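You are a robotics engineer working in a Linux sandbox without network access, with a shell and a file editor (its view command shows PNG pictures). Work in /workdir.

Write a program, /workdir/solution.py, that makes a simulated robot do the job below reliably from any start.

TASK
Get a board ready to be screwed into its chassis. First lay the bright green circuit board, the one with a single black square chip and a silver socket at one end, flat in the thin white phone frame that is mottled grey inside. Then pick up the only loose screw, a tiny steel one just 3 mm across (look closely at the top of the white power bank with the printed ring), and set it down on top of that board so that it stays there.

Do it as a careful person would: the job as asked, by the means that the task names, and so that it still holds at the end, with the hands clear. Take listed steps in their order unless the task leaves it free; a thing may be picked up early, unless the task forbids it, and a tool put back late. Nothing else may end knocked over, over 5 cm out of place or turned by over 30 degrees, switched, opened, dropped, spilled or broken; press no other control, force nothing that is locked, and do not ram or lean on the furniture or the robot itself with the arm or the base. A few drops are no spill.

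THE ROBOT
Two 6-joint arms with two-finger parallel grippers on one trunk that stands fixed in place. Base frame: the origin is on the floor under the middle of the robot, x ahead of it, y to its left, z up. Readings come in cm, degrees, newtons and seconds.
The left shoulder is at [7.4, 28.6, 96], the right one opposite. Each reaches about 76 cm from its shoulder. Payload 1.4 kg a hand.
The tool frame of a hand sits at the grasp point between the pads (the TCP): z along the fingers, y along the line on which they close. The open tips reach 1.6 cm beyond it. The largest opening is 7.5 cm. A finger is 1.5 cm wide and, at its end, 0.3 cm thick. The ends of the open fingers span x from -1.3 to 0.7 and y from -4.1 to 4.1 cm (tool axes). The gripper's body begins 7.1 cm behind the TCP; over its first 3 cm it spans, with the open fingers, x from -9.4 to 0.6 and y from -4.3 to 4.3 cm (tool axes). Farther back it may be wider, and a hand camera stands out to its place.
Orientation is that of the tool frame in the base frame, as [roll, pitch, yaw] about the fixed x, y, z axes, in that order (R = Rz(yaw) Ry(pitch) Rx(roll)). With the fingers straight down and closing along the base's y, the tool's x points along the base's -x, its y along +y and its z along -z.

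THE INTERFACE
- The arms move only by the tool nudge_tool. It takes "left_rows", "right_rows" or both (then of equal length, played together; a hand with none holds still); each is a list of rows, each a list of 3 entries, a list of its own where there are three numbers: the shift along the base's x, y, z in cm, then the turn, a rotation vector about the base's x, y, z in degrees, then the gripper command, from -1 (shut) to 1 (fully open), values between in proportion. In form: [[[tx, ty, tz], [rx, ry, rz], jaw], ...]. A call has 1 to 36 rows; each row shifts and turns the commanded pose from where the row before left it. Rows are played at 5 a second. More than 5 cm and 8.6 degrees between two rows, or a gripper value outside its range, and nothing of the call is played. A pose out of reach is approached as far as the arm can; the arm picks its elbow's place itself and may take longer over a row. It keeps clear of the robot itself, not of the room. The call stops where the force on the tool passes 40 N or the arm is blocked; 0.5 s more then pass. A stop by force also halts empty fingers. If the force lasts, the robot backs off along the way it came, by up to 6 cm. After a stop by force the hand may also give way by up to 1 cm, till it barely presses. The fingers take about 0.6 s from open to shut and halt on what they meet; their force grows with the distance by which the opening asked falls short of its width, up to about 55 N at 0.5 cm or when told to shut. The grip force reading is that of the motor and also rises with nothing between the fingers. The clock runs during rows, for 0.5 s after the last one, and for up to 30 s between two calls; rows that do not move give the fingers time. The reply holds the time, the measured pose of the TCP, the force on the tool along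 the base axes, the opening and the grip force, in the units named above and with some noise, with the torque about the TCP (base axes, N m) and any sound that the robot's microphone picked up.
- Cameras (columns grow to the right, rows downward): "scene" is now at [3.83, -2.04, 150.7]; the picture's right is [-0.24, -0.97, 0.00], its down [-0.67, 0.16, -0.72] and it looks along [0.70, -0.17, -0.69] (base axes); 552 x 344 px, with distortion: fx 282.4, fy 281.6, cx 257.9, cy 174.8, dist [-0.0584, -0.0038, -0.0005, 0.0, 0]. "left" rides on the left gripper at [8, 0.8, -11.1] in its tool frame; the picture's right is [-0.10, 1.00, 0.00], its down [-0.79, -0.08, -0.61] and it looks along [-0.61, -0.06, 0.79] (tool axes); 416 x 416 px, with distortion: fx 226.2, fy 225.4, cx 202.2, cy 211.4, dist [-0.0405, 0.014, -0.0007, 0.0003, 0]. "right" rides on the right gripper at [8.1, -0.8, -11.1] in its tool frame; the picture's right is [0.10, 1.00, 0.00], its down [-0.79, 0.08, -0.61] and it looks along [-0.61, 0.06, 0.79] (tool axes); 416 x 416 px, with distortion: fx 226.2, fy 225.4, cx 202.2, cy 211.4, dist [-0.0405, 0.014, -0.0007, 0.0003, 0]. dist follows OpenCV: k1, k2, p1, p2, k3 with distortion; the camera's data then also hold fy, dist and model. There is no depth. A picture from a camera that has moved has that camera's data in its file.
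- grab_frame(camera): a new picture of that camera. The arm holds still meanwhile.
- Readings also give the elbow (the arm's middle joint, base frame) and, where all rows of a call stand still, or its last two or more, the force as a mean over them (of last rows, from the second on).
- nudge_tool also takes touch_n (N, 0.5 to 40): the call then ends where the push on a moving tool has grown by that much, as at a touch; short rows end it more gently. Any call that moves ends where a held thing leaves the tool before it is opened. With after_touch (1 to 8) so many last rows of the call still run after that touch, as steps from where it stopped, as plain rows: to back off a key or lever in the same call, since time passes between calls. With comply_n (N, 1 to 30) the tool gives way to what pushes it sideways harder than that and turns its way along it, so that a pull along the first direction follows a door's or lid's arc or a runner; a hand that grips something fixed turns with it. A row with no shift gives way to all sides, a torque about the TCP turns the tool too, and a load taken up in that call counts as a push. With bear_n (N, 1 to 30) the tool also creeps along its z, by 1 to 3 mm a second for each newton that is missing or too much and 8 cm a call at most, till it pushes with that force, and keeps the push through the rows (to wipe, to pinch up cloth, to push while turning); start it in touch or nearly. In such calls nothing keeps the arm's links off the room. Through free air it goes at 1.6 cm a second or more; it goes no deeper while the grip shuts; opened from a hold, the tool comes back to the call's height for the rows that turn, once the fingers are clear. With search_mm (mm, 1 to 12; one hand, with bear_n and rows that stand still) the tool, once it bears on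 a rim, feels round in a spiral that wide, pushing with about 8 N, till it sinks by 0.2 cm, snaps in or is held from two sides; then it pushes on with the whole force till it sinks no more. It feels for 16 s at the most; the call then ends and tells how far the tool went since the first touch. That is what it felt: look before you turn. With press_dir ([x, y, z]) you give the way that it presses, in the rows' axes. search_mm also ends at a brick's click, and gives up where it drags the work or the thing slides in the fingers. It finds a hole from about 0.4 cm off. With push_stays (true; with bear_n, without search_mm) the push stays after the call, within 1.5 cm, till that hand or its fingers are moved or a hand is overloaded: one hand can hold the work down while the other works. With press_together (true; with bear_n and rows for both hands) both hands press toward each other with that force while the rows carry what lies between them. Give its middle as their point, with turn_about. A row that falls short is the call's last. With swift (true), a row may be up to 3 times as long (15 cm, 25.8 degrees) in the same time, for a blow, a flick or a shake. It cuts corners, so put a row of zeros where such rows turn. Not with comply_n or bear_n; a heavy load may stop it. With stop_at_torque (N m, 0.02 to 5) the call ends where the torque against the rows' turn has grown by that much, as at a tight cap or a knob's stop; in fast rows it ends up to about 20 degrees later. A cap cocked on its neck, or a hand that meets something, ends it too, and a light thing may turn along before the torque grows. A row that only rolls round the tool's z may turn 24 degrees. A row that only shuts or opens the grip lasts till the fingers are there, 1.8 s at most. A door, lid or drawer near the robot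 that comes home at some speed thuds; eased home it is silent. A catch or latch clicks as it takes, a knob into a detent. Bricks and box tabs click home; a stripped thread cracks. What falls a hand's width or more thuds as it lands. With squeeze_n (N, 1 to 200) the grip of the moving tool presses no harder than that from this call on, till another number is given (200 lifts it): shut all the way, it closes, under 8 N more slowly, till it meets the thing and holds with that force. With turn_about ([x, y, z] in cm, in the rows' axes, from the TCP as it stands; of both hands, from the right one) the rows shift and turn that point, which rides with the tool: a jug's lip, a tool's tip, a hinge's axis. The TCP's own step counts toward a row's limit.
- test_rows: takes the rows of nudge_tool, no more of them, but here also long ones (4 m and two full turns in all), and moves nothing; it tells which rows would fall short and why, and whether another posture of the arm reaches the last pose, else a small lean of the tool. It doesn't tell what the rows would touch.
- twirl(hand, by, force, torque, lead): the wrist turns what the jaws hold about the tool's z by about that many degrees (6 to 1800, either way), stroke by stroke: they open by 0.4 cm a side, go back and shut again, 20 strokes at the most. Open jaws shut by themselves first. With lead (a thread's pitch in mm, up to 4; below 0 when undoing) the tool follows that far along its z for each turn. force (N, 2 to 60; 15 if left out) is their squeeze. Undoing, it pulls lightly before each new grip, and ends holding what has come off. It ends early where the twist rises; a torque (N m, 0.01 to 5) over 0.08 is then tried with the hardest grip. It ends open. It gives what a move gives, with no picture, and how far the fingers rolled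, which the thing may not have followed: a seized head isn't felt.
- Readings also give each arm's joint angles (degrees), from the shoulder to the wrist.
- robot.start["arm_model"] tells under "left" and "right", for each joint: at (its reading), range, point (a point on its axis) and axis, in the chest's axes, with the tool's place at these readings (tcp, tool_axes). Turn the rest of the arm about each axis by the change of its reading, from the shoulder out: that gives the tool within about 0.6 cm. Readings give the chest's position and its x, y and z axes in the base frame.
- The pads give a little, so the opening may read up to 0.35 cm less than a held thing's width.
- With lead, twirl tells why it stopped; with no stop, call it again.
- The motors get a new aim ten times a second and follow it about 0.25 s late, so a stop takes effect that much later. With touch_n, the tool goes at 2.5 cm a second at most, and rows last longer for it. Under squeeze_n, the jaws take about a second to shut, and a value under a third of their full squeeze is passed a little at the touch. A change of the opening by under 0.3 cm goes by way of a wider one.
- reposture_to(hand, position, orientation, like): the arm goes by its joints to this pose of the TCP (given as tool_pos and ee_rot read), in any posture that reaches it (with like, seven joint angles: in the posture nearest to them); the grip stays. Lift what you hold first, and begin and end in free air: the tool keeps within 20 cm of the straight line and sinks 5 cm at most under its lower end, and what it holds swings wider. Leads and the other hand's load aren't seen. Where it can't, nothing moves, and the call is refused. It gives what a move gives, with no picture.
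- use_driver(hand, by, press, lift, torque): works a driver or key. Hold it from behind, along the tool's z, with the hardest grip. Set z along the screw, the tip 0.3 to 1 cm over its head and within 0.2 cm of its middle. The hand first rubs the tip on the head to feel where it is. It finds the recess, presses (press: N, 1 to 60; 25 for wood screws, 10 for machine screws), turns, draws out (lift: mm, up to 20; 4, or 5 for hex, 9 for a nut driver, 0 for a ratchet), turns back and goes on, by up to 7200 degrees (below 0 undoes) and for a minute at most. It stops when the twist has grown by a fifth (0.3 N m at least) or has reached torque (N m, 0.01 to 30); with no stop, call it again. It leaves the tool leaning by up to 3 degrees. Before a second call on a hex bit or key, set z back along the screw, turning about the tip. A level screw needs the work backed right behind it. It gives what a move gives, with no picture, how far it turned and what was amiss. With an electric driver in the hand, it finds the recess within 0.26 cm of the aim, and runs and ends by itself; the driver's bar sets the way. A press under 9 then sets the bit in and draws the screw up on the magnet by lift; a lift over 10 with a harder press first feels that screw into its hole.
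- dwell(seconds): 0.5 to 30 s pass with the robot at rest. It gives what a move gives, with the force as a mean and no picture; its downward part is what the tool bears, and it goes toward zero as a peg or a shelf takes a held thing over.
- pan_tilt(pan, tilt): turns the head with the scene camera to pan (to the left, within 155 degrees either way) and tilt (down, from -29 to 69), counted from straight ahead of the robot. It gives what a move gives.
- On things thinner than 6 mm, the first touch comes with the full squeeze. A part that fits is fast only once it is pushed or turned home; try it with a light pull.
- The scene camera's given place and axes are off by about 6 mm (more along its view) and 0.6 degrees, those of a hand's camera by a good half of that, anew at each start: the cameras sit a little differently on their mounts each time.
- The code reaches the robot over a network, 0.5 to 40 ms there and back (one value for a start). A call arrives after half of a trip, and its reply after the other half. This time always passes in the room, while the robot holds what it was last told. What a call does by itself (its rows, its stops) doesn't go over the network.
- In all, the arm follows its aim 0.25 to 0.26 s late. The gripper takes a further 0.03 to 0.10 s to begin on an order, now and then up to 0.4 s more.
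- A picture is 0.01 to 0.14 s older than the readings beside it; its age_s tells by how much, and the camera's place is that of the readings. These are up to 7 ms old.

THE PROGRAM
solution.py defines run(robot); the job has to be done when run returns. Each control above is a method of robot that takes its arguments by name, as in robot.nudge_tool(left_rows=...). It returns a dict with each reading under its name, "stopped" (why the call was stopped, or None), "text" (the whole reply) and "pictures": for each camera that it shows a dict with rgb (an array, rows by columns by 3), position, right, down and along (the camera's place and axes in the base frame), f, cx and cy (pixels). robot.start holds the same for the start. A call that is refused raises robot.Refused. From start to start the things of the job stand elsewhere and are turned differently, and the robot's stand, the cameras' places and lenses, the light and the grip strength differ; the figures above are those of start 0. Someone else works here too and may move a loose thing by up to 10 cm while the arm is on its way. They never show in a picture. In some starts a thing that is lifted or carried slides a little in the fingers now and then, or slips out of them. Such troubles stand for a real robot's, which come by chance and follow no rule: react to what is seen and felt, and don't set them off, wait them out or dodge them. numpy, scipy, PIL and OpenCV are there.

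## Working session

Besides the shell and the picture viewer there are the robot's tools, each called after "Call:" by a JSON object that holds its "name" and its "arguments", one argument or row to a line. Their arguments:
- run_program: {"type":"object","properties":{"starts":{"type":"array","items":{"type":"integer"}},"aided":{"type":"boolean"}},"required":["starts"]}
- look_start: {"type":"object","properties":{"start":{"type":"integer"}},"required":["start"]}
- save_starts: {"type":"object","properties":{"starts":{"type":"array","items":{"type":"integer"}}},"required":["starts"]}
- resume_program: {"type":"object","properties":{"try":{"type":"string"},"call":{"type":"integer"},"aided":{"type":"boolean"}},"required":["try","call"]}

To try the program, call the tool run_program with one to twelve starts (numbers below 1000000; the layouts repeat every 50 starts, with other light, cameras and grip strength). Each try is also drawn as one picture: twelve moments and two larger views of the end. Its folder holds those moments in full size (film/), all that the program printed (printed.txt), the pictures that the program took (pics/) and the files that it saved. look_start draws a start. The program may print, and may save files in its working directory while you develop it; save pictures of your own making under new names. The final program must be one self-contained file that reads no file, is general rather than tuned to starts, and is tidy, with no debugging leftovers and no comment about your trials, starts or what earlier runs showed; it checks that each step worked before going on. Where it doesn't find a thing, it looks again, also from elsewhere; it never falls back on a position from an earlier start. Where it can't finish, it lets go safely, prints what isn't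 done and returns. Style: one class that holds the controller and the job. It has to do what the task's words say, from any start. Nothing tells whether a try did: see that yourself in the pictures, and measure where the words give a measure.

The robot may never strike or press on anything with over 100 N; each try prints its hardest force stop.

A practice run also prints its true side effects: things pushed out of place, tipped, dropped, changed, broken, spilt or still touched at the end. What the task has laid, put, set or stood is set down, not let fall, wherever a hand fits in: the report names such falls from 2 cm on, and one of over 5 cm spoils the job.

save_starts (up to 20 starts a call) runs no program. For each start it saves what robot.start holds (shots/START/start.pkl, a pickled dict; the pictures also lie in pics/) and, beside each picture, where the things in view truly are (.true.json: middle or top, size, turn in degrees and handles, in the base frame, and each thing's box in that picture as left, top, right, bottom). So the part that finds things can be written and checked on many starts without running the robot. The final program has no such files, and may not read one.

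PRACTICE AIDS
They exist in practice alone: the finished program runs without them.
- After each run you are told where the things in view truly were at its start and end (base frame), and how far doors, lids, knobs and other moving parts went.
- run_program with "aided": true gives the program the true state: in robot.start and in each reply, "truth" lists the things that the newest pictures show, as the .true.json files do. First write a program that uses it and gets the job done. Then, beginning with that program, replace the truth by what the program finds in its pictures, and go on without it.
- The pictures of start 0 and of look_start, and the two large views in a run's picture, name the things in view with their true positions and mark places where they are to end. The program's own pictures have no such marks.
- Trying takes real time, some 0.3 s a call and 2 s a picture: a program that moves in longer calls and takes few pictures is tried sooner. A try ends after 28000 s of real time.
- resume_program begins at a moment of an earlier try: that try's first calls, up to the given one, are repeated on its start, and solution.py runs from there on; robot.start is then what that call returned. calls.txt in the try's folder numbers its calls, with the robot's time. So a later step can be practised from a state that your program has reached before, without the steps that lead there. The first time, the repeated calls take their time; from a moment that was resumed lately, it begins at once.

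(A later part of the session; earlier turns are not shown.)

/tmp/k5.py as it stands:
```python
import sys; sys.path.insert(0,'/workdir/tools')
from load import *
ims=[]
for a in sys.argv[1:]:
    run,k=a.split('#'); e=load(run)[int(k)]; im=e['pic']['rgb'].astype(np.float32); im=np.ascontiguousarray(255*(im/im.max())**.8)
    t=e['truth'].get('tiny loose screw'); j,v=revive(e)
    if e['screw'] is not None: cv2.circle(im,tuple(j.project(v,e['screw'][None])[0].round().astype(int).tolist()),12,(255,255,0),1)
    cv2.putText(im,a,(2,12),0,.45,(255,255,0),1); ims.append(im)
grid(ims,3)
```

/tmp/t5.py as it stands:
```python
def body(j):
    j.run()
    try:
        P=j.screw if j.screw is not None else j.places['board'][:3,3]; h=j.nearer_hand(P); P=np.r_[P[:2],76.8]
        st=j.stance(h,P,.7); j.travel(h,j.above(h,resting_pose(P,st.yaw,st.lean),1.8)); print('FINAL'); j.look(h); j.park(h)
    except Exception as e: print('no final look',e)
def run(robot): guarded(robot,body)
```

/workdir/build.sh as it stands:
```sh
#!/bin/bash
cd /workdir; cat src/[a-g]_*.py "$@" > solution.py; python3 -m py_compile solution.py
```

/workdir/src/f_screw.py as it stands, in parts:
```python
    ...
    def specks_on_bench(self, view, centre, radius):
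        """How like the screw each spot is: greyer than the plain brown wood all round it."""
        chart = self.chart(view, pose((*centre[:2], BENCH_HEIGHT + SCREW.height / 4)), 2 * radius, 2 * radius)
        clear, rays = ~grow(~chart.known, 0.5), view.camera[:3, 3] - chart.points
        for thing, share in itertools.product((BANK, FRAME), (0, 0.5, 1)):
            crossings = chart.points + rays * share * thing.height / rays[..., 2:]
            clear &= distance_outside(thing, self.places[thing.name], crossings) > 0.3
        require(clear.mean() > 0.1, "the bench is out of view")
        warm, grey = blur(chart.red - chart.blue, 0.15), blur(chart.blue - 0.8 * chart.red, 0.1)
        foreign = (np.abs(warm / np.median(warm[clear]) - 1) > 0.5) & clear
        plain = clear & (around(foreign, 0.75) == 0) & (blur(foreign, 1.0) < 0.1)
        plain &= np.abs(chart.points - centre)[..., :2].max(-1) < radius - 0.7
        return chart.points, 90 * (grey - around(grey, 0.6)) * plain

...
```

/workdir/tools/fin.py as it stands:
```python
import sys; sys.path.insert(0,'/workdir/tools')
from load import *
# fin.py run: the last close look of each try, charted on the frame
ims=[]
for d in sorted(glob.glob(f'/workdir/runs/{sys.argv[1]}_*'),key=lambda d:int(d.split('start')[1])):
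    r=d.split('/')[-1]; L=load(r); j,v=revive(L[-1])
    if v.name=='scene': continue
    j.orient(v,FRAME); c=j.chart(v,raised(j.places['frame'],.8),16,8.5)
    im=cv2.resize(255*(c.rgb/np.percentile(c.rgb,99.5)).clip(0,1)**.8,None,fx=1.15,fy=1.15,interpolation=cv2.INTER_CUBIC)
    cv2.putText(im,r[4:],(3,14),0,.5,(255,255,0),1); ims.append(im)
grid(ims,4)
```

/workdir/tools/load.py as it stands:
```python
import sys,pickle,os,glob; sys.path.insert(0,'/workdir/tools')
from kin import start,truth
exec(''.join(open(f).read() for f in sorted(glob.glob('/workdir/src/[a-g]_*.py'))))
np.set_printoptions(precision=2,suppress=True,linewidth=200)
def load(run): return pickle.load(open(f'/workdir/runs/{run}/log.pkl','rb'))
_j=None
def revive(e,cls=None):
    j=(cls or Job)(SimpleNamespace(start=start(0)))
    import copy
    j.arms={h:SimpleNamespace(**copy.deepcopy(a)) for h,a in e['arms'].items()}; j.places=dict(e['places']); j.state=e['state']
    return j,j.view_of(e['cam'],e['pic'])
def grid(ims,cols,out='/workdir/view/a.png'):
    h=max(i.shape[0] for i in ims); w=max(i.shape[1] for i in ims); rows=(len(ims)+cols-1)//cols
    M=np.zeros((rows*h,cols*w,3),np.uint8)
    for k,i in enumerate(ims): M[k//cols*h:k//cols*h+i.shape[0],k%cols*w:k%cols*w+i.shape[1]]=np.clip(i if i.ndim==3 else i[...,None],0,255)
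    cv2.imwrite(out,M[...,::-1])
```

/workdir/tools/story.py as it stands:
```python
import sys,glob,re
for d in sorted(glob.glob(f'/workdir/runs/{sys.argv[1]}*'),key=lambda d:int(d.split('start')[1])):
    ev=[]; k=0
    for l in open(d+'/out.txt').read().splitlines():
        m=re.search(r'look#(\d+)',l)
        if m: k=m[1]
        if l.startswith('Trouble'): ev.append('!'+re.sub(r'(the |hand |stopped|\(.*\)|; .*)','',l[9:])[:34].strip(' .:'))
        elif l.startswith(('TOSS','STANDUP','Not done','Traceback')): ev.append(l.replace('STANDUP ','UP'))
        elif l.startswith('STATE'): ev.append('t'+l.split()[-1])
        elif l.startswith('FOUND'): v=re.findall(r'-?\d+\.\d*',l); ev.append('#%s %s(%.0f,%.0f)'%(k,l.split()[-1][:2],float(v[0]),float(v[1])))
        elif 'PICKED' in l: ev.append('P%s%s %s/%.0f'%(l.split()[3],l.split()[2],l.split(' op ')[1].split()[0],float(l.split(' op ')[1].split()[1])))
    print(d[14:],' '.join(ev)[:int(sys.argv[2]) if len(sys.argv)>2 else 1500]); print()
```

View /workdir/view/a.png

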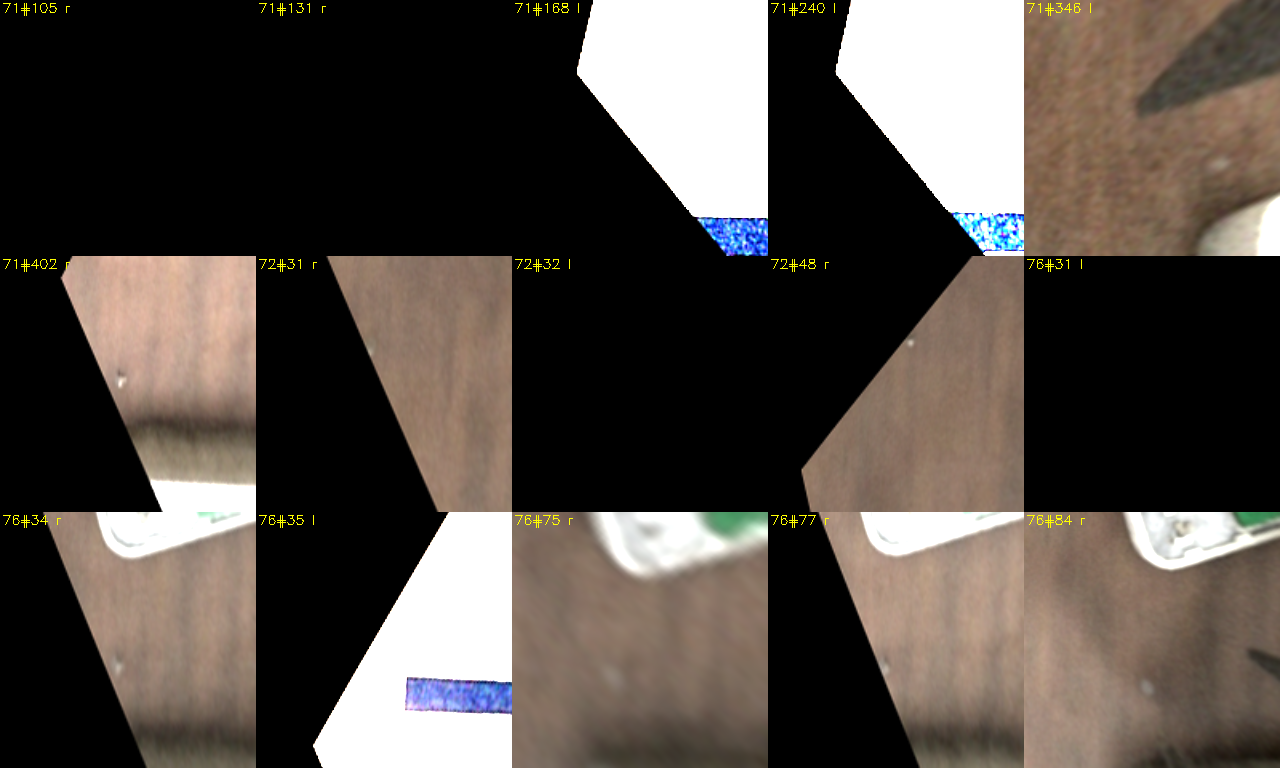

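```bash
cd /workdir && sed -i 's/return chart.points, 90 \* (grey - around(grey, 0.6)) \* plain/return chart.points, 110 * (grey - around(grey, 0.6)) * plain/' src/f_screw.py && ./build.sh src/dev.py /tmp/t5.py && awk 'length>120 {print FILENAME": "FNR}' src/[a-g]_*.py
```

```text
src/f_screw.py: 148
```

Call:
{"name": "run_program", "arguments": {
  "starts": [82,83,84,85,86,87,88,89,127,131,121,130],
  "aided": true
}}

```text
start 82: the program ran to its end; ended at 409 s after 227 calls; force stops 0; side effects: none; picture: runs/050_start82/film.png
truly, at the start (base frame, cm): charging board middle [49.2, -20.9, 76.3], turned -121.0 degrees; white phone frame middle [66.7, -10.3, 76.3], turned -6.0 degrees; wireless power bank middle [52.9, 15.0, 76.9], turned 0.0 degrees; power bank button middle [55.4, 6.9, 77.9], slid to -0.0 (shut 0.0, open 0.2)
truly, at the end (base frame, cm): charging board middle [66.7, -10.1, 76.9], turned 174.0 degrees; white phone frame middle [66.7, -10.4, 76.3], turned -6.0 degrees; wireless power bank middle [52.9, 14.8, 76.9], turned 0.0 degrees
truly, parts that move: power bank button slides from 0 (shut) to 2 (open) mm: -0 at the start, -0 to -0 on the way, -0 at the end; hot plate dial turns from -50 (shut) to 50 (open) degrees: -50 at the start, -50 to -50 on the way, -50 at the end; hot plate power button slides from 0 (shut) to 2 (open) mm: -0 at the start, -0 to -0 on the way, -0 at the end; charger lid turns from 0 (shut) to 105 (open) degrees: -0 at the start, -0 to -0 on the way, -0 at the end; charger power button slides from 0 (shut) to 2 (open) mm: -0 at the start, -0 to -0 on the way, -0 at the end

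start 83: the program ran to its end; ended at 185 s after 95 calls; force stops 0; side effects: loose screw tipped; picture: runs/050_start83/film.png
truly, at the start (base frame, cm): charging board middle [39.7, -22.0, 76.3], turned 89.0 degrees; white phone frame middle [47.7, -6.1, 76.3], turned 22.0 degrees; power bank button middle [50.4, 6.9, 77.9], slid to -0.0 (shut 0.0, open 0.2); wireless power bank middle [47.9, 15.0, 76.9], turned 0.0 degrees
truly, at the end (base frame, cm): charging board middle [48.1, -6.9, 76.9], turned 22.0 degrees; white phone frame middle [48.0, -6.6, 76.3], turned 22.0 degrees; wireless power bank middle [47.9, 15.0, 76.9], turned 0.0 degrees; power bank button middle [50.4, 6.9, 77.9], slid to -0.0 (shut 0.0, open 0.2)
truly, parts that move: power bank button slides from 0 (shut) to 2 (open) mm: -0 at the start, -0 to -0 on the way, -0 at the end; hot plate dial turns from -50 (shut) to 50 (open) degrees: -50 at the start, -50 to -50 on the way, -50 at the end; charger lid turns from 0 (shut) to 105 (open) degrees: -0 at the start, -0 to -0 on the way, -0 at the end; hot plate power button slides from 0 (shut) to 2 (open) mm: -0 at the start, -0 to -0 on the way, -0 at the end

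start 84: the program ran to its end; ended at 202 s after 97 calls; force stops 0; side effects: none; picture: runs/050_start84/film.png
truly, at the start (base frame, cm): charging board middle [45.4, -20.0, 76.3], turned 54.0 degrees; white phone frame middle [59.3, -0.8, 76.3], turned -165.0 degrees; power bank button middle [45.4, 11.9, 77.9], slid to -0.0 (shut 0.0, open 0.2); wireless power bank middle [42.9, 20.0, 76.9], turned 0.0 degrees; red opened phone middle [63.5, 12.0, 76.4], turned -90.0 degrees
truly, at the end (base frame, cm): charging board middle [59.8, -0.5, 76.9], turned 16.0 degrees; white phone frame middle [59.3, -0.9, 76.3], turned -165.0 degrees; wireless power bank middle [42.9, 19.9, 76.9], turned 0.0 degrees
truly, parts that move: power bank button slides from 0 (shut) to 2 (open) mm: -0 at the start, -0 to -0 on the way, -0 at the end; hot plate dial turns from -50 (shut) to 50 (open) degrees: -50 at the start, -50 to -50 on the way, -50 at the end; charger lid turns from 0 (shut) to 105 (open) degrees: -0 at the start, -0 to -0 on the way, -0 at the end; alcohol spray bottle trigger turns from 0 (shut) to 20 (open) degrees: -0 at the start, -0 to -0 on the way, -0 at the end; hot plate power button slides from 0 (shut) to 2 (open) mm: -0 at the start, -0 to -0 on the way, -0 at the end; charger power button slides from 0 (shut) to 2 (open) mm: -0 at the start, -0 to -0 on the way, -0 at the end

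start 85: the program ran to its end; ended at 279 s after 141 calls; force stops 0; side effects: none; picture: runs/050_start85/film.png
truly, at the start (base frame, cm): charging board middle [33.9, -26.2, 76.3], turned -77.0 degrees; white phone frame middle [58.6, -11.3, 76.3], turned -78.0 degrees; power bank button middle [45.4, 6.9, 77.9], slid to -0.0 (shut 0.0, open 0.2); wireless power bank middle [42.9, 15.0, 76.9], turned 0.0 degrees; red opened phone middle [63.5, 7.0, 76.4], turned -90.0 degrees
truly, at the end (base frame, cm): charging board middle [59.1, -11.3, 76.9], turned -78.0 degrees; white phone frame middle [58.6, -11.3, 76.3], turned -78.0 degrees; wireless power bank middle [42.9, 15.0, 76.9], turned 0.0 degrees
truly, parts that move: power bank button slides from 0 (shut) to 2 (open) mm: -0 at the start, -0 to -0 on the way, -0 at the end; hot plate dial turns from -50 (shut) to 50 (open) degrees: -50 at the start, -50 to -50 on the way, -50 at the end; charger lid turns from 0 (shut) to 105 (open) degrees: -0 at the start, -0 to -0 on the way, -0 at the end; charger power button slides from 0 (shut) to 2 (open) mm: -0 at the start, -0 to -0 on the way, -0 at the end; hot plate power button slides from 0 (shut) to 2 (open) mm: -0 at the start, -0 to -0 on the way, -0 at the end; alcohol spray bottle trigger turns from 0 (shut) to 20 (open) degrees: -0 at the start, -0 to -0 on the way, -0 at the end

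start 86: the program ran to its end; ended at 423 s after 203 calls; force stops 0; side effects: none; picture: runs/050_start86/film.png
truly, at the start (base frame, cm): charging board middle [50.2, -22.5, 76.3], turned 41.0 degrees; white phone frame middle [57.7, -9.1, 76.3], turned 156.0 degrees; power bank button middle [45.4, 6.9, 77.9], slid to -0.0 (shut 0.0, open 0.2); wireless power bank middle [42.9, 15.0, 76.9], turned 0.0 degrees; red opened phone middle [63.5, 7.0, 76.4], turned -90.0 degrees; cordless soldering iron middle [79.2, -46.5, 78.6], turned 0.0 degrees
truly, at the end (base frame, cm): charging board middle [58.4, -9.3, 76.9], turned 156.0 degrees; white phone frame middle [57.7, -9.1, 76.3], turned 156.0 degrees; wireless power bank middle [43.2, 14.7, 76.9], turned 1.0 degrees
truly, parts that move: power bank button slides from 0 (shut) to 2 (open) mm: -0 at the start, -0 to -0 on the way, -0 at the end; hot plate dial turns from -50 (shut) to 50 (open) degrees: -50 at the start, -50 to -50 on the way, -50 at the end; charger lid turns from 0 (shut) to 105 (open) degrees: -0 at the start, -0 to -0 on the way, -0 at the end; hot plate power button slides from 0 (shut) to 2 (open) mm: -0 at the start, -0 to -0 on the way, -0 at the end; charger power button slides from 0 (shut) to 2 (open) mm: -0 at the start, -0 to -0 on the way, -0 at the end; alcohol spray bottle trigger turns from 0 (shut) to 20 (open) degrees: -0 at the start, -0 to -0 on the way, -0 at the end

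start 87: the program ran to its end; ended at 1336 s after 706 calls; force stops 1, the hardest at 40 N; side effects: none; picture: runs/050_start87/film.png
truly, at the start (base frame, cm): charging board middle [42.6, -24.0, 76.3], turned -94.0 degrees; white phone frame middle [50.6, -9.9, 76.3], turned -167.0 degrees; wireless power bank middle [52.9, 10.0, 76.9], turned 0.0 degrees; power bank button middle [55.4, 1.9, 77.9], slid to -0.0 (shut 0.0, open 0.2)
truly, at the end (base frame, cm): charging board middle [57.8, -8.6, 76.9], turned -167.0 degrees; white phone frame middle [57.5, -8.1, 76.3], turned -167.0 degrees; wireless power bank middle [53.1, 9.8, 76.9], turned 0.0 degrees
truly, parts that move: power bank button slides from 0 (shut) to 2 (open) mm: -0 at the start, -0 to -0 on the way, -0 at the end; hot plate dial turns from -50 (shut) to 50 (open) degrees: -50 at the start, -50 to -50 on the way, -50 at the end; charger power button slides from 0 (shut) to 2 (open) mm: -0 at the start, -0 to -0 on the way, -0 at the end; charger lid turns from 0 (shut) to 105 (open) degrees: -0 at the start, -0 to -0 on the way, -0 at the end; hot plate power button slides from 0 (shut) to 2 (open) mm: -0 at the start, -0 to -0 on the way, -0 at the end; alcohol spray bottle trigger turns from 0 (shut) to 20 (open) degrees: -0 at the start, -0 to -0 on the way, -0 at the end

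start 88: the program ran to its end; ended at 317 s after 170 calls; force stops 0; side effects: none; picture: runs/050_start88/film.png
truly, at the start (base frame, cm): charging board middle [38.8, -21.3, 76.3], turned 22.0 degrees; white phone frame middle [56.5, -11.0, 76.3], turned -59.0 degrees; power bank button middle [45.4, 6.9, 77.9], slid to -0.0 (shut 0.0, open 0.2); wireless power bank middle [42.9, 15.0, 76.9], turned 0.0 degrees; red opened phone middle [63.5, 7.0, 76.4], turned -90.0 degrees
truly, at the end (base frame, cm): charging board middle [56.7, -10.9, 76.9], turned 122.0 degrees; white phone frame middle [56.5, -11.0, 76.3], turned -59.0 degrees; wireless power bank middle [42.9, 15.0, 76.9], turned 0.0 degrees
truly, parts that move: power bank button slides from 0 (shut) to 2 (open) mm: -0 at the start, -0 to -0 on the way, -0 at the end; hot plate dial turns from -50 (shut) to 50 (open) degrees: -50 at the start, -50 to -50 on the way, -50 at the end; charger lid turns from 0 (shut) to 105 (open) degrees: -0 at the start, -0 to -0 on the way, -0 at the end; charger power button slides from 0 (shut) to 2 (open) mm: -0 at the start, -0 to -0 on the way, -0 at the end; hot plate power button slides from 0 (shut) to 2 (open) mm: -0 at the start, -0 to -0 on the way, -0 at the end; alcohol spray bottle trigger turns from 0 (shut) to 20 (open) degrees: -0 at the start, -0 to -0 on the way, -0 at the end

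start 89: the program ran to its end; ended at 178 s after 95 calls; force stops 0; side effects: none; picture: runs/050_start89/film.png
truly, at the start (base frame, cm): charging board middle [39.0, -25.5, 76.3], turned -140.0 degrees; white phone frame middle [44.1, -7.2, 76.3], turned -93.0 degrees; power bank button middle [50.4, 6.9, 77.9], slid to -0.0 (shut 0.0, open 0.2); wireless power bank middle [47.9, 15.0, 76.9], turned 0.0 degrees
truly, at the end (base frame, cm): charging board middle [40.0, -10.2, 76.9], turned -91.0 degrees; white phone frame middle [39.8, -10.7, 76.3], turned -91.0 degrees; wireless power bank middle [47.9, 15.0, 76.9], turned 0.0 degrees
truly, parts that move: power bank button slides from 0 (shut) to 2 (open) mm: -0 at the start, -0 to -0 on the way, -0 at the end; hot plate dial turns from -50 (shut) to 50 (open) degrees: -50 at the start, -50 to -50 on the way, -50 at the end; charger power button slides from 0 (shut) to 2 (open) mm: -0 at the start, -0 to -0 on the way, -0 at the end; hot plate power button slides from 0 (shut) to 2 (open) mm: -0 at the start, -0 to -0 on the way, -0 at the end

start 127: the program ran to its end; ended at 201 s after 106 calls; force stops 0; side effects: none; picture: runs/050_start127/film.png
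truly, at the start (base frame, cm): charging board middle [56.0, -27.9, 76.3], turned 62.0 degrees; white phone frame middle [57.9, -12.9, 76.3], turned -10.0 degrees; wireless power bank middle [47.9, 10.0, 76.9], turned 0.0 degrees; power bank button middle [50.4, 1.9, 77.9], slid to -0.0 (shut 0.0, open 0.2); red opened phone middle [68.5, 2.0, 76.4], turned -90.0 degrees
truly, at the end (base frame, cm): charging board middle [57.6, -13.1, 76.9], turned 171.0 degrees; white phone frame middle [57.9, -12.9, 76.3], turned -10.0 degrees; wireless power bank middle [47.9, 10.0, 76.9], turned 0.0 degrees
truly, parts that move: power bank button slides from 0 (shut) to 2 (open) mm: -0 at the start, -0 to -0 on the way, -0 at the end; hot plate dial turns from -50 (shut) to 50 (open) degrees: -50 at the start, -50 to -50 on the way, -50 at the end; charger lid turns from 0 (shut) to 105 (open) degrees: -0 at the start, -0 to -0 on the way, -0 at the end; hot plate power button slides from 0 (shut) to 2 (open) mm: -0 at the start, -0 to -0 on the way, -0 at the end; charger power button slides from 0 (shut) to 2 (open) mm: -0 at the start, -0 to -0 on the way, -0 at the end

start 131: the program ran to its end; ended at 473 s after 189 calls; force stops 0; side effects: none; picture: runs/050_start131/film.png
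truly, at the start (base frame, cm): charging board middle [40.1, -16.1, 76.3], turned 1.0 degrees; white phone frame middle [57.7, -8.0, 76.3], turned -169.0 degrees; wireless power bank middle [42.9, 10.0, 76.9], turned 0.0 degrees; power bank button middle [45.4, 1.9, 77.9], slid to -0.0 (shut 0.0, open 0.2); red opened phone middle [63.5, 2.0, 76.4], turned -90.0 degrees
truly, at the end (base frame, cm): charging board middle [56.5, -8.3, 76.9], turned -170.0 degrees; white phone frame middle [57.7, -8.0, 76.3], turned -169.0 degrees; wireless power bank middle [42.9, 10.0, 76.9], turned 0.0 degrees
truly, parts that move: power bank button slides from 0 (shut) to 2 (open) mm: -0 at the start, -0 to -0 on the way, -0 at the end; hot plate dial turns from -50 (shut) to 50 (open) degrees: -50 at the start, -50 to -50 on the way, -50 at the end; charger power button slides from 0 (shut) to 2 (open) mm: -0 at the start, -0 to -0 on the way, -0 at the end; charger lid turns from 0 (shut) to 105 (open) degrees: -0 at the start, -0 to -0 on the way, -0 at the end; hot plate power button slides from 0 (shut) to 2 (open) mm: -0 at the start, -0 to -0 on the way, -0 at the end; alcohol spray bottle trigger turns from 0 (shut) to 20 (open) degrees: -0 at the start, -0 to -0 on the way, -0 at the end

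start 121: the program ran to its end; ended at 257 s after 138 calls; force stops 0; side effects: none; picture: runs/050_start121/film.png
truly, at the start (base frame, cm): charging board middle [36.4, -8.7, 76.3], turned -123.0 degrees; white phone frame middle [48.0, -7.0, 76.3], turned -90.0 degrees; power bank button middle [45.4, 1.9, 77.9], slid to -0.0 (shut 0.0, open 0.2); wireless power bank middle [42.9, 10.0, 76.9], turned 0.0 degrees; red opened phone middle [63.5, 2.0, 76.4], turned -90.0 degrees
truly, at the end (base frame, cm): charging board middle [48.2, -6.4, 76.9], turned -90.0 degrees; white phone frame middle [48.0, -7.0, 76.3], turned -90.0 degrees; wireless power bank middle [42.8, 9.9, 76.9], turned 0.0 degrees
truly, parts that move: power bank button slides from 0 (shut) to 2 (open) mm: -0 at the start, -0 to -0 on the way, -0 at the end; hot plate dial turns from -50 (shut) to 50 (open) degrees: -50 at the start, -50 to -50 on the way, -50 at the end; hot plate power button slides from 0 (shut) to 2 (open) mm: -0 at the start, -0 to -0 on the way, -0 at the end; charger lid turns from 0 (shut) to 105 (open) degrees: -0 at the start, -0 to -0 on the way, -0 at the end; charger power button slides from 0 (shut) to 2 (open) mm: -0 at the start, -0 to -0 on the way, -0 at the end

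start 130: the program ran to its end; ended at 311 s after 160 calls; force stops 0; side effects: none; picture: runs/050_start130/film.png
truly, at the start (base frame, cm): charging board middle [44.9, -29.5, 76.3], turned 121.0 degrees; white phone frame middle [53.0, -9.2, 76.3], turned -173.0 degrees; wireless power bank middle [47.9, 10.0, 76.9], turned 0.0 degrees; power bank button middle [50.4, 1.9, 77.9], slid to -0.0 (shut 0.0, open 0.2)
truly, at the end (base frame, cm): charging board middle [52.9, -9.0, 76.9], turned -173.0 degrees; white phone frame middle [53.0, -9.2, 76.3], turned -173.0 degrees; wireless power bank middle [47.9, 10.0, 76.9], turned 0.0 degrees
truly, parts that move: power bank button slides from 0 (shut) to 2 (open) mm: -0 at the start, -0 to -0 on the way, -0 at the end; hot plate dial turns from -50 (shut) to 50 (open) degrees: -50 at the start, -50 to -50 on the way, -50 at the end; charger lid turns from 0 (shut) to 105 (open) degrees: -0 at the start, -0 to -0 on the way, -0 at the end; hot plate power button slides from 0 (shut) to 2 (open) mm: -0 at the start, -0 to -0 on the way, -0 at the end; charger power button slides from 0 (shut) to 2 (open) mm: -0 at the start, -0 to -0 on the way, -0 at the end
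```

```bash
cd /workdir && python3 tools/story.py 050 900; python3 tools/fin.py 050; for d in runs/050*; do echo -n "$d "; grep -A1 FINAL $d/out.txt | tail -1 | cut -c1-140; done
```

```text
050_start82 #10 ba(53,17) !fingers missed screw #20 ba(53,18) Pl14 0.07/8 #27 No(45,-0) !fingers missed screw #33 No(45,0) Pr14 0.0/56 #38 bo(66,-8)

050_start83 #10 ba(48,17) Pl14 0.06/2 #17 bo(50,-4)

050_start84 #10 ba(43,22) Pl14 0.0/58 #17 bo(62,1)

050_start85 !right :  in row 4 : held thing lef #11 ba(43,18) Pl14 0.25/12 #18 ba(43,18) Pl14 0.0/53 #26 bo(60,-9)

050_start86 #10 ba(44,17) !screw is no longer where it was #17 ba(41,12) !screw is no longer where it was #23 ba(41,12) !fingers missed screw #33 ba(44,15) Pl14 0.0/50 #41 bo(56,-9)

050_start87 #12 ba(54,13) Pl22 0.0/45 #39 ba(53,13) !left can't reach down there !left :  in row 20 : arm was blocke #50 ba(55,13) Pl24 0.0/37 #81 ba(54,13) Pl22 0.0/44 #100 ba(55,13) Pl22 0.02/23 #108 ba(55,13) Pl26 0.1/4 #119 No(46,-2) !fingers missed screw #124 No(47,-2) Pr14 0.0/32 #127 No(47,-1) Pr14 0.0/42 #132 bo(56,-8)

050_start88 !right :  in row 8 : held thing lef #18 ba(43,17) Pl14 0.26/9 #26 ba(43,17) Pl14 0.1/5 #33 bo(57,-9)

050_start89 #11 ba(48,17) Pl14 0.05/10 #18 bo(39,-12)

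050_start121 #10 ba(43,13) !fingers missed screw #19 ba(44,13) Pl14 0.0/50 #27 bo(47,-8)

050_start127 #10 ba(48,11) Pl14 0.09/5 #19 bo(56,-14)

050_start130 !right :  in row 8 : held thing lef !right :  in row 7 : held thing lef #24 ba(48,12) Pl14 0.0/57 #31 bo(51,-7)

050_start131 !right :  in row 15 : held thing le #17 ba(43,11) !screw is no longer where it was #23 ba(43,11) !screw is no longer where it was #29 ba(43,11) !screw is no longer where it was #35 ba(43,11) !screw is no longer where it was #41 ba(43,11) !screw is no longer where it was #47 ba(43,11) !screw is no longer where it was Not done: the screw isn't set on the board.

runs/050_start121   look#28 right t=250 board[48.2, -6.4, 76.9]/-90.0/0
runs/050_start127   look#20 right t=193 board[57.6, -13.1, 76.9]/171.0/0
runs/050_start130   look#32 right t=304 board[52.9, -9.0, 76.9]/-173.0/0
runs/050_start131   look#50 left t=467 board[56.5, -8.3, 76.9]/-170.0/0 screw[42.9, 11.9, 77.9]/-90.0/0
runs/050_start82   look#39 right t=401 board[66.7, -10.1, 76.9]/174.0/0
runs/050_start83   look#18 right t=177 board[48.1, -6.9, 76.9]/22.0/0
runs/050_start84   look#18 left t=194 board[59.8, -0.5, 76.9]/16.0/0
runs/050_start85   look#27 right t=271 board[59.1, -11.3, 76.9]/-78.0/0 screw[59.2, -9.0, 77.1]/-102.0/0
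runs/050_start86   look#42 right t=415 board[58.4, -9.3, 76.9]/156.0/0
runs/050_start87   look#133 right t=1328 board[57.8, -8.6, 76.9]/-167.0/0
runs/050_start88   look#34 right t=310 board[56.7, -10.9, 76.9]/122.0/0
runs/050_start89   look#19 right t=172 board[40.0, -10.2, 76.9]/-91.0/0
```

View /workdir/view/a.png

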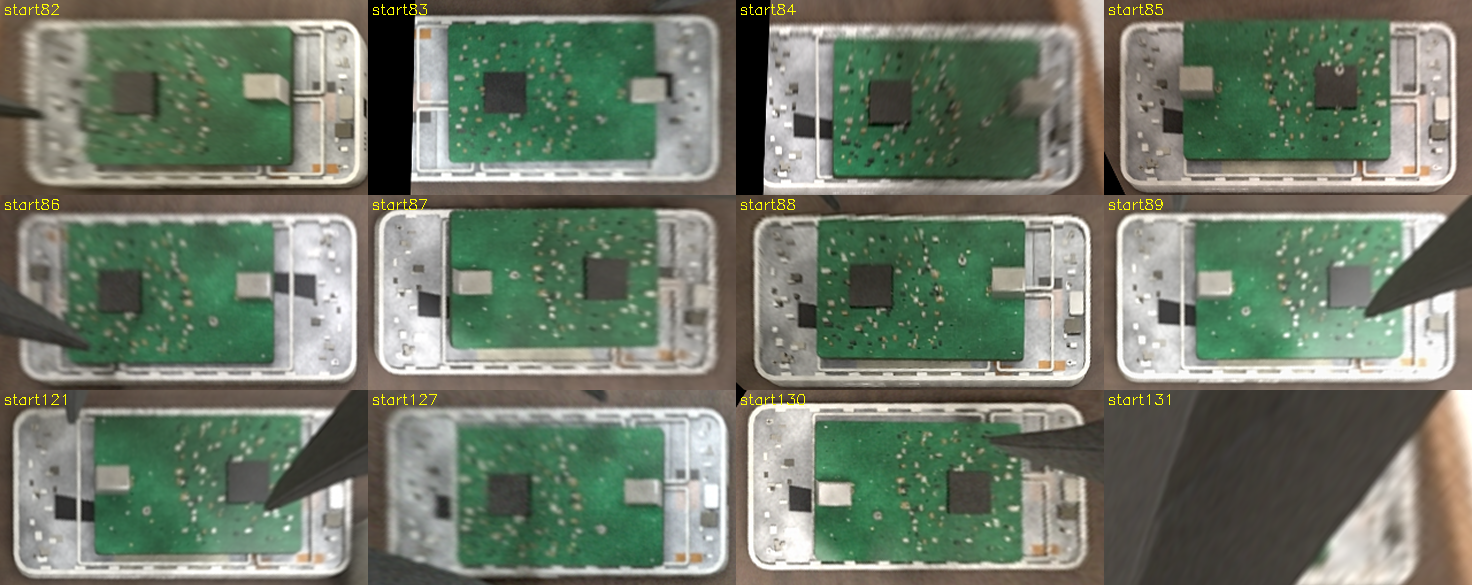

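```bash
cd /workdir && grep -n -A14 "look#17 " runs/050_start131/out.txt | grep -v -E "trace|poised" | cut -c1-170; echo; grep -A22 "look#10 " runs/050_start86/out.txt | grep -E "look|spot|specks|FOUND|Trouble|PLAN" | cut -c1-170; python3 /tmp/k5.py 050_start131#17 050_start131#18 050_start131#19 050_start86#10 050_start86#11 050_start86#12
```

```text
77:  look#17 left t=166 board[56.5, -8.3, 76.9]/-170.0/0 screw[42.9, 11.9, 77.9]/-90.0/0
78-    spot power bank [42.69  8.97 76.  ] 90.3 err [ 0.96  3.2   0.   -0.9 ] q [ 30.7  30.  106.2  10.3 106.9  26.1]
79-    specks bank 16.6@[42.7 10.8] 5.3@[44.6  9.5] 3.8@[43.9 11. ]
80-FOUND [42.73 10.82 77.8 ] power bank
81-PLAN right board ((2, 0, 0.16), 16) 3.3s
82-  look#18 right t=182 board[56.5, -8.3, 76.9]/-170.0/0 screw[42.9, 11.9, 77.9]/-90.0/0
83-    spot power bank [43.3  10.52 76.  ] 90.3 err [-2.7  -2.34  0.    0.15] q [46.1 51.9 53.  56.1 88.6 -0.5]
84-    jaw 3.0 r true [42.01  8.   85.95] lag [ 0.03 -0.21 -0.12] [-0.  -0.   0.4] F [0.19, 0.15, 0.24] op 2.99 0.0  186.3
85-  look#19 right t=188 board[56.5, -8.3, 76.9]/-170.0/0 screw[42.9, 11.9, 77.9]/-90.0/0
86-    spot power bank [43.02 11.2  76.  ] 89.9 err [-1.76 -0.92  0.    0.02] q [47.4 59.3 52.1 40.8 86.9  0.1]
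87-    specks bank 4.6@[42.8 12.5] 1.8@[44.3 12.6] 1.8@[44.8 14.1]
88-Trouble: the screw is no longer where it was.
89-    jaw 7.5 r true [44.31 13.21 81.42] lag [ 0.1  -0.12  0.49] [-0.2 -0.4  0. ] F [-4.79, -5.66, 0.27] op 7.48 0.1  189.9
90-  look#20 scene t=199 board[56.5, -8.3, 76.9]/-170.0/0 screw[42.9, 11.9, 77.9]/-90.0/0
91-survey {'power bank': (array([42.85,  9.95, 76.  ]), 90), 'frame': (array([57.5, -8.3, 76. ]), 10), 'board': (array([56.95, -8.5 , 76.  ]), -171)}

  look#10 left t=95 board[58.4, -9.3, 76.9]/156.0/0 screw[42.9, 16.9, 77.9]/-90.0/0
    spot power bank [43.27 14.99 76.  ] 83.8 err [-5.06  3.33  0.   -0.68] q [ 24.6  28.5 107.5  11.4 105.3  18.8]
    specks bank 20.6@[43.5 16.9] 3.9@[46.7 15.4] 3.7@[44.6 16.9]
FOUND [43.51 16.9  77.8 ] power bank
PLAN left board ((2.1, 1.2, 0.16), 42) 4.9s
  look#11 left t=104 board[58.4, -9.3, 76.9]/156.0/0
    spot frame [ 57.89 -10.63  76.  ] 149.7 err [-2.77  6.47  0.   -1.21] q [37.8 56.1 54.4 31.4 95.1 -1.7]
  look#12 left t=107 board[58.4, -9.3, 76.9]/156.0/0
    spot power bank [44.16 14.42 76.  ] 81.7 err [-1.97  0.5   0.   -0.28] q [23.5 27.5 93.8 45.1 93.3  0.3]
  look#13 left t=113 board[58.4, -9.3, 76.9]/156.0/0 screw[40.8, 11.4, 77.9]/-86.0/0
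    spot power bank [43.82 14.91 76.  ] 82.2 err [-2.88  1.21  0.   -0.15] q [20.7 31.9 97.5 32.1 92.5  0.5]
    specks bank 31.5@[41.1 11.7] 8.1@[43.5  6.1] 4.4@[39.5  8.1]
Trouble: the screw is no longer where it was.
  look#14 scene t=122 board[58.4, -9.3, 76.9]/156.0/0 screw[40.8, 11.4, 77.9]/-86.0/0
  look#15 right t=128 board[58.4, -9.3, 76.9]/156.0/0 screw[40.8, 11.4, 77.9]/-86.0/0
    spot frame [57.88 -8.33 76.  ] 158.0 err [-1.62  3.06  0.   -0.5 ] q [22.4 52.7 53.  52.5 89.5 -0.1]
  look#16 left t=137 board[58.4, -9.3, 76.9]/156.0/0
    spot power bank [43.78 14.08 76.  ] 81.7 err [-2.88  0.52  0.   -0.39] q [ 25.1  19.8 104.5  39.3 100.2  22.3]
  look#17 left t=140 board[58.4, -9.3, 76.9]/156.0/0 screw[40.8, 11.4, 77.9]/-86.0/0
```

View /workdir/view/a.png

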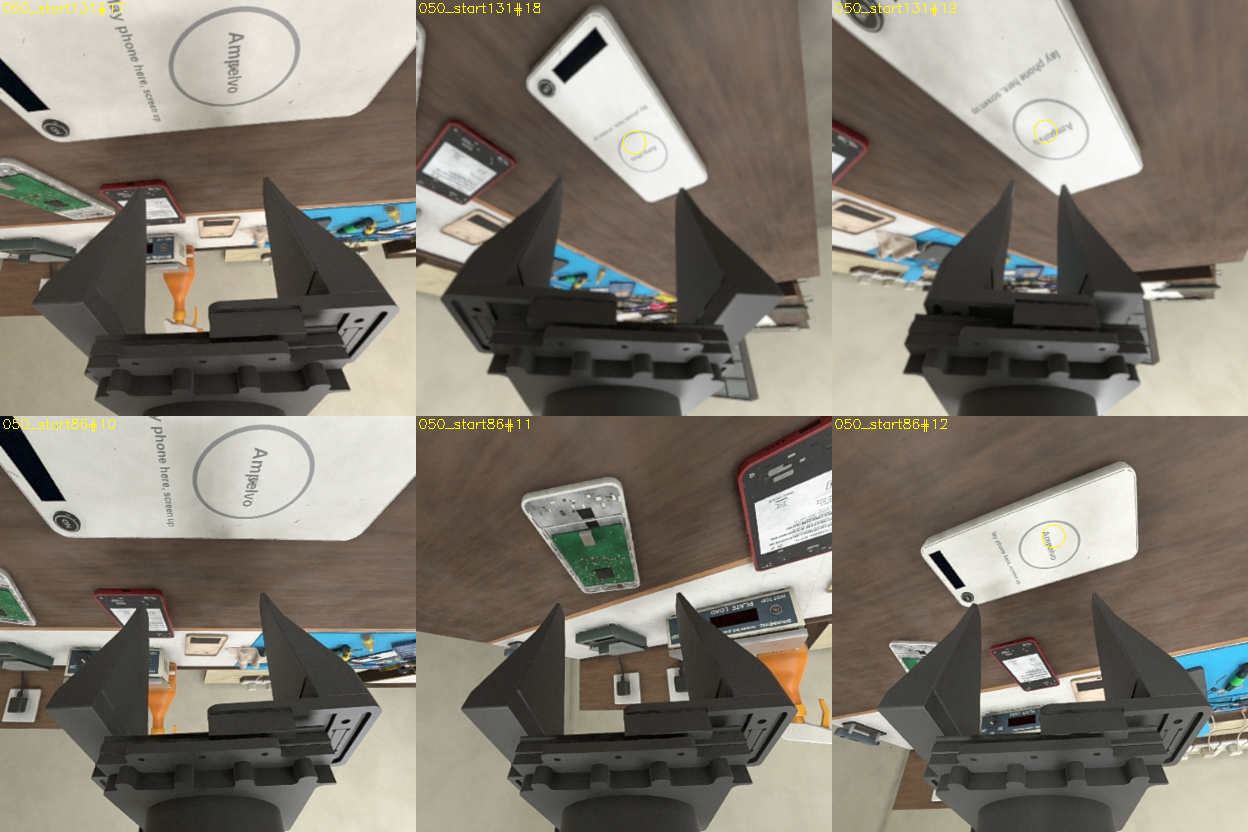

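```bash
cd /workdir && f(){ awk "/look#$2 /{p=1} /look#$3 /{p=0} p" runs/050_start$1/out.txt | grep -E "look#|specks|FOUND|Trouble|PLAN|sighted|jaw 0|PICKED|TEXT" | sed -E 's/board\[[^]]*\][^ ]*//; s/ lag .* op / op /' | cut -c1-120; }; f 86 17 34; echo; f 82 10 21; echo; f 82 27 33; echo; f 83 10 18
```

```text
  look#17 left t=140  screw[40.8, 11.4, 77.9]/-86.0/0
    specks bank 16.0@[41.  11.8] 4.7@[46.6 15.1] 3.5@[44.9 17. ]
FOUND [40.98 11.78 77.8 ] power bank
PLAN right board ((2.1, 1.2, 0.16), 16) 3.9s
  look#18 right t=157  screw[40.8, 11.4, 77.9]/-86.0/0
  look#19 right t=163  screw[40.8, 11.4, 77.9]/-86.0/0
    specks bank 4.5@[44.7  8.4] 2.4@[44.7  7.6] 2.3@[44.6 14.1]
Trouble: the screw is no longer where it was.
  look#20 scene t=174  screw[40.8, 11.4, 77.9]/-86.0/0
  look#21 right t=181  screw[40.8, 11.4, 77.9]/-86.0/0
  look#22 left t=190 
  look#23 left t=193  screw[40.8, 11.4, 77.9]/-86.0/0
    specks bank 16.3@[40.9 11.5] 6.1@[46.5 14.9] 2.9@[44.5 12.7]
FOUND [40.94 11.56 77.8 ] power bank
PLAN right board ((2.1, 1.2, 0.16), 16) 3.4s
  look#24 right t=209  screw[40.8, 11.4, 77.9]/-86.0/0
  look#25 right t=215  screw[40.8, 11.4, 77.9]/-86.0/0
    specks bank 5.1@[40.9 12.6] 4.7@[44.6  8.8] 3.8@[44.6  7.9]
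  look#26 right t=225  screw[40.8, 11.4, 77.9]/-86.0/0
    specks bank 3.5@[40.8 12.6] 3.4@[44.4  8.8] 2.7@[42.6 11. ]
    sighted miss [-0.64 -0.11 -0.06]
  look#27 right t=240  screw[40.8, 11.4, 77.9]/-86.0/0
    specks bank 2.9@[42.2 10.7] 2.7@[41.1  8.9] 2.5@[44.5  8.7]
    sighted miss [-0.23 -0.07 -0.39]
    jaw 0.9 r true [41.05 12.83 78.51] op 1.15 0.0  243.2
  look#28 right t=258  screw[41.2, 11.1, 77.9]/-85.0/0
    specks bank 2.9@[42.4 10.5] 2.4@[41.5 12.8] 2.2@[40.1 12.8]
    sighted miss [-0.39  0.41 -0.34]
  look#29 right t=275  screw[41.2, 11.1, 77.9]/-85.0/0
    specks bank 5.0@[42.3 10.1] 2.1@[41.8  8.5] 1.4@[42.9  8.6]
    sighted miss [-0.1   0.11 -0.45]
    jaw 0.9 r true [41.08 12.05 78.48] op 1.21 0.0  278.1
    jaw 0.0 r true [41.09 12.09 78.49] op 0.0 1.9  279.7
    jaw 0.7 r true [41.11 12.1  78.49] op 0.59 0.2  281.0
Trouble: the fingers missed the screw.
  look#30 scene t=294  screw[43.3, 15.3, 77.9]/24.0/0
  look#31 right t=300  screw[43.3, 15.3, 77.9]/24.0/0
  look#32 left t=309 
  look#33 left t=312  screw[43.3, 15.3, 77.9]/24.0/0
    specks bank 29.2@[43.7 15.3] 7.0@[46.8 14.6] 2.9@[46.3 19.5]
FOUND [43.68 15.25 77.8 ] power bank
PLAN left board ((2.1, 1.2, 0.16), 36) 4.5s

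  look#10 left t=96  screw[52.9, 16.9, 77.9]/-90.0/0
    specks bank 27.7@[53.2 17.2] 3.7@[55.6 20.2] 3.1@[54.4 17.4]
FOUND [53.2  17.19 77.8 ] power bank
PLAN left power bank ((-16, 6, 0), 0) 3.0s
  look#11 left t=102 
  look#12 left t=108 
    specks bank 18.3@[53.2 17.1] 6.7@[54.2  7.2] 5.0@[55.8 20.1]
  look#13 left t=120  screw[52.9, 16.9, 77.9]/-90.0/0
    specks bank 23.2@[53.1 16.9] 11.6@[55.6 19.9] 6.8@[55.2 16.4]
    sighted miss [-0.35  0.19  0.  ]
  look#14 left t=141 
    specks bank 20.5@[53.1 16.9] 9.1@[54.3 17. ] 6.9@[55.  15.7]
    sighted miss [ 0.15  0.12 -0.15]
  look#15 left t=152  screw[52.9, 16.9, 77.9]/-90.0/0
    specks bank 24.0@[53.1 16.9] 10.0@[54.5 16.9] 7.4@[55.1 15.8]
    sighted miss [-0.2  -0.25 -0.07]
  look#16 left t=163 
    specks bank 24.4@[53.2 16.9] 8.5@[54.4 17.1] 6.9@[53.6 12.8]
    sighted miss [ 0.08  0.1  -0.19]
    jaw 0.9 l true [53.16 17.14 78.09] op 0.94 0.2  165.1
    jaw 0.0 l true [53.16 17.15 78.23] op 0.0 43.7  166.4
    jaw 0.7 l true [53.24 17.16 78.09] op 0.59 0.2  167.8
Trouble: the fingers missed the screw.
  look#17 scene t=179 
  look#18 right t=185 
  look#19 left t=196 
  look#20 left t=198  screw[53.1, 17.3, 77.9]/-74.0/0
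    specks bank 26.3@[53.4 17.6] 4.4@[54.1  7.4] 4.1@[55.6 20.2]
FOUND [53.42 17.64 77.8 ] power bank
PLAN left power bank ((-16, 6, 0), 0) 2.5s

  look#27 right t=271 
    specks wood 32.0@[44.8 -0. ] 1.9@[47.6  1.8] 1.4@[45.7 -1.2]
FOUND [44.77 -0.03 76.  ] None
PLAN right board ((2.1, -1.2, 0.16), 34) 2.1s
  look#28 right t=280 
    specks wood 32.8@[44.8  0.1] 1.6@[43.6 -3.1] 1.3@[46.   2.9]
  look#29 right t=289 
    specks wood 16.8@[44.8 -0.1] 2.0@[43.6 -3.3] 0.9@[43.   3.6]
    sighted miss [-0.48  0.06 -0.2 ]
  look#30 right t=300 
    specks wood 13.7@[44.9  0. ] 1.3@[43.6 -3.3] 1.1@[42.9  3.6]
    sighted miss [ 0.02  0.08 -0.33]
    jaw 0.9 r true [44.77 -0.05 76.48] op 1.05 1.5  302.1
    jaw 0.0 r true [44.87 -0.06 76.63] op 0.0 22.2  303.7
    jaw 0.7 r true [44.86 -0.08 76.62] op 0.59 0.0  305.0
Trouble: the fingers missed the screw.
  look#31 scene t=317 
  look#32 right t=324 

  look#10 left t=90  screw[47.9, 16.9, 77.9]/-90.0/0
    specks bank 23.1@[48.2 17.2] 3.6@[49.4 17.4] 2.6@[49.4 13.1]
FOUND [48.21 17.23 77.8 ] power bank
PLAN left board ((2.1, 1.2, 0.16), 24) 2.4s
  look#11 left t=96 
  look#12 left t=99 
  look#13 left t=105 
    specks bank 22.4@[48.3 17.3] 3.8@[47.1 13.3] 3.3@[44.8  8.1]
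  look#14 left t=114 
    specks bank 15.1@[48.1 17.2] 6.5@[50.2 16.2] 4.4@[48.8 13.1]
    sighted miss [-0.37  0.07 -0.08]
  look#15 left t=124 
    specks bank 21.2@[48.1 17. ] 8.4@[49.4 17.1] 5.7@[50.  15.8]
    sighted miss [-0.11  0.15 -0.15]
    jaw 0.9 l true [48.34 17.16 78.11] op 0.81 0.1  126.4
    jaw 0.0 l true [48.36 17.18 78.21] op 0.06 2.2  132.4
    PICKED lean 14 l true [48.36 17.18 78.21] op 0.06 2.2  132.4
  look#16 left t=138 
    jaw 0.7 l true [50.05 -4.82 77.14] op 0.73 0.0  149.8
  look#17 right t=166 
    specks board 25.2@[49.6 -4.2] 1.1@[51.1 -7.6] 1.1@[48.2 -3.3]
FOUND [49.59 -4.16 76.16] board
```

```bash
cd /workdir && f(){ awk "/look#$2 /{p=1} /look#$3 /{p=0} p" runs/050_start$1/out.txt | grep -E "look#|specks|FOUND|Trouble|PLAN|sighted|jaw 0|PICKED|TEXT|landed" | sed -E 's/board\[[^]]*\][^ ]*//; s/ lag .* op / op /' | cut -c1-130; }; f 87 12 24; echo ...;  f 87 39 58
```

```text
  look#12 left t=113  screw[52.9, 11.9, 77.9]/-90.0/0
    specks bank 10.6@[54.1 13. ] 2.7@[52.1 14.4] 2.6@[55.1 15.2]
FOUND [54.04 12.95 77.8 ] power bank
PLAN left board ((2.1, -1.2, 0.16), 42) 5.4s
  look#13 left t=121 
  look#14 left t=124 
  look#15 left t=130 
    specks bank 14.8@[53.8 12.7] 3.2@[54.8  2.1] 2.7@[51.6 13.5]
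  look#16 left t=144 
    specks bank 9.3@[53.5 12.6] 7.3@[55.5 11.5] 5.1@[50.3  3.4]
    sighted miss [-0.58  0.2   0.08]
  look#17 left t=155  screw[52.9, 11.9, 77.9]/-90.0/0
    specks bank 9.8@[53.6 12.6] 4.9@[54.6 12.8] 4.6@[54.3  2.1]
    sighted miss [-0.07 -0.08 -0.16]
    landed miss [-0.02 -0.07  0.17] [ 0.3  0.2 -0.2] l true [53.54 12.54 78.19] op 2.98 0.1  155.0
    jaw 0.9 l true [53.61 12.65 78.13] op 0.91 0.5  157.4
    jaw 0.0 l true [53.66 12.63 78.12] op 0.0 44.9  158.7
    PICKED lean 22 l true [53.66 12.63 78.12] op 0.0 44.9  158.7
  look#18 left t=164 
    landed miss [-0.02 -0.23  0.01] [-0.1 -0.1 -0.2] l true [56.66 -6.67 77.22] op 0.0 44.5  175.3
    jaw 0.7 l true [56.69 -6.69 77.19] op 0.6 0.1  176.7
  look#19 right t=193 
    specks board 2.3@[62. -8.] 1.1@[53.7 -6.3] 0.8@[61.7 -8.8]
  look#20 right t=195 
    specks wood 1.3@[ 62.1 -12.4] 1.2@[55.9 -2.6] 1.2@[53.4 -0.1]
  look#21 left t=206 
  look#22 left t=208  screw[53.7, 12.1, 77.9]/-89.0/0
    specks bank 6.5@[54.9 13.2] 3.6@[55.4  2.9] 2.9@[55.1  2.1]
  look#23 left t=210 
...
  look#39 left t=303 
    specks wood 3.7@[44.4 27. ] 3.2@[49.2 30.9] 3.1@[50.8 32.4]
FOUND [53.28 13.28 77.8 ] power bank
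PLAN left board ((2.1, -1.2, 0.16), 40) 4.3s
  look#40 left t=311 
  look#41 left t=314 
  look#42 left t=320 
    specks bank 13.8@[54.6 12.9] 4.5@[50.5  3.4] 3.9@[52.7  8.6]
  look#43 left t=323 
    specks bank 16.5@[53.8 13. ] 3.9@[53.8  8.5] 3.9@[54.2  2. ]
  look#44 left t=324 
    specks bank 13.0@[54.6 12.7] 6.7@[55.5 11. ] 3.9@[52.7  8.4]
  look#45 left t=330 
    specks bank 14.0@[56.4 12.1] 5.3@[55.7  7.8] 4.6@[57.3 10.9]
    sighted miss [ 1.51  0.06 -0.43]
Trouble: the left hand can't reach down there.
    TEXT ['stopped in row 20 (left hand): the arm was blocked; the commanded pose is now the measured one']
Trouble: the left hand stopped: stopped in row 20 (left hand): the arm was blocked; the commanded pose is now the measured one.
  look#46 scene t=341 
  look#47 right t=348 
  look#48 left t=358 
  look#49 left t=359 
  look#50 left t=362  screw[53.6, 12.1, 77.9]/-89.0/0
    specks bank 11.3@[54.8 13.2] 3.8@[56.2 16. ] 3.2@[55.1  3.2]
FOUND [54.75 13.23 77.8 ] power bank
PLAN left board ((2.1, -1.2, 0.16), 42) 5.3s
  look#51 left t=370 
  look#52 left t=373 
  look#53 left t=380  screw[53.6, 12.1, 77.9]/-89.0/0
    specks bank 16.4@[54.6 13. ] 3.4@[55.4  8.6] 3.4@[54.8  2.1]
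  look#54 left t=401 
    specks bank 9.9@[54.3 13. ] 7.0@[55.6 12.3] 6.1@[50.3  3.5]
    sighted miss [-0.85  0.37  0.21]
  look#55 left t=422 
    specks bank 9.3@[54.5 12.9] 4.7@[50.7  2.3] 4.7@[53.1 10.8]
    sighted miss [-0.05  0.07 -0.15]
    landed miss [0.   0.07 0.16] [ 0.2 -0.5 -0.1] l true [54.47 13.01 78.2 ] op 3.1 0.0  422.1
    jaw 0.9 l true [54.74 13.14 78.21] op 0.77 0.2  424.6
  look#56 left t=447 
    specks bank 9.6@[54.3 13. ] 5.5@[55.1  8.7] 5.1@[51.9  3.5]
    sighted miss [-0.58  0.23 -0.03]
  look#57 left t=468 
    specks bank 6.6@[54.5 13. ] 4.8@[55.4 12. ] 3.4@[54.7  2.9]
    sighted miss [ 0.13  0.1  -0.2 ]
```

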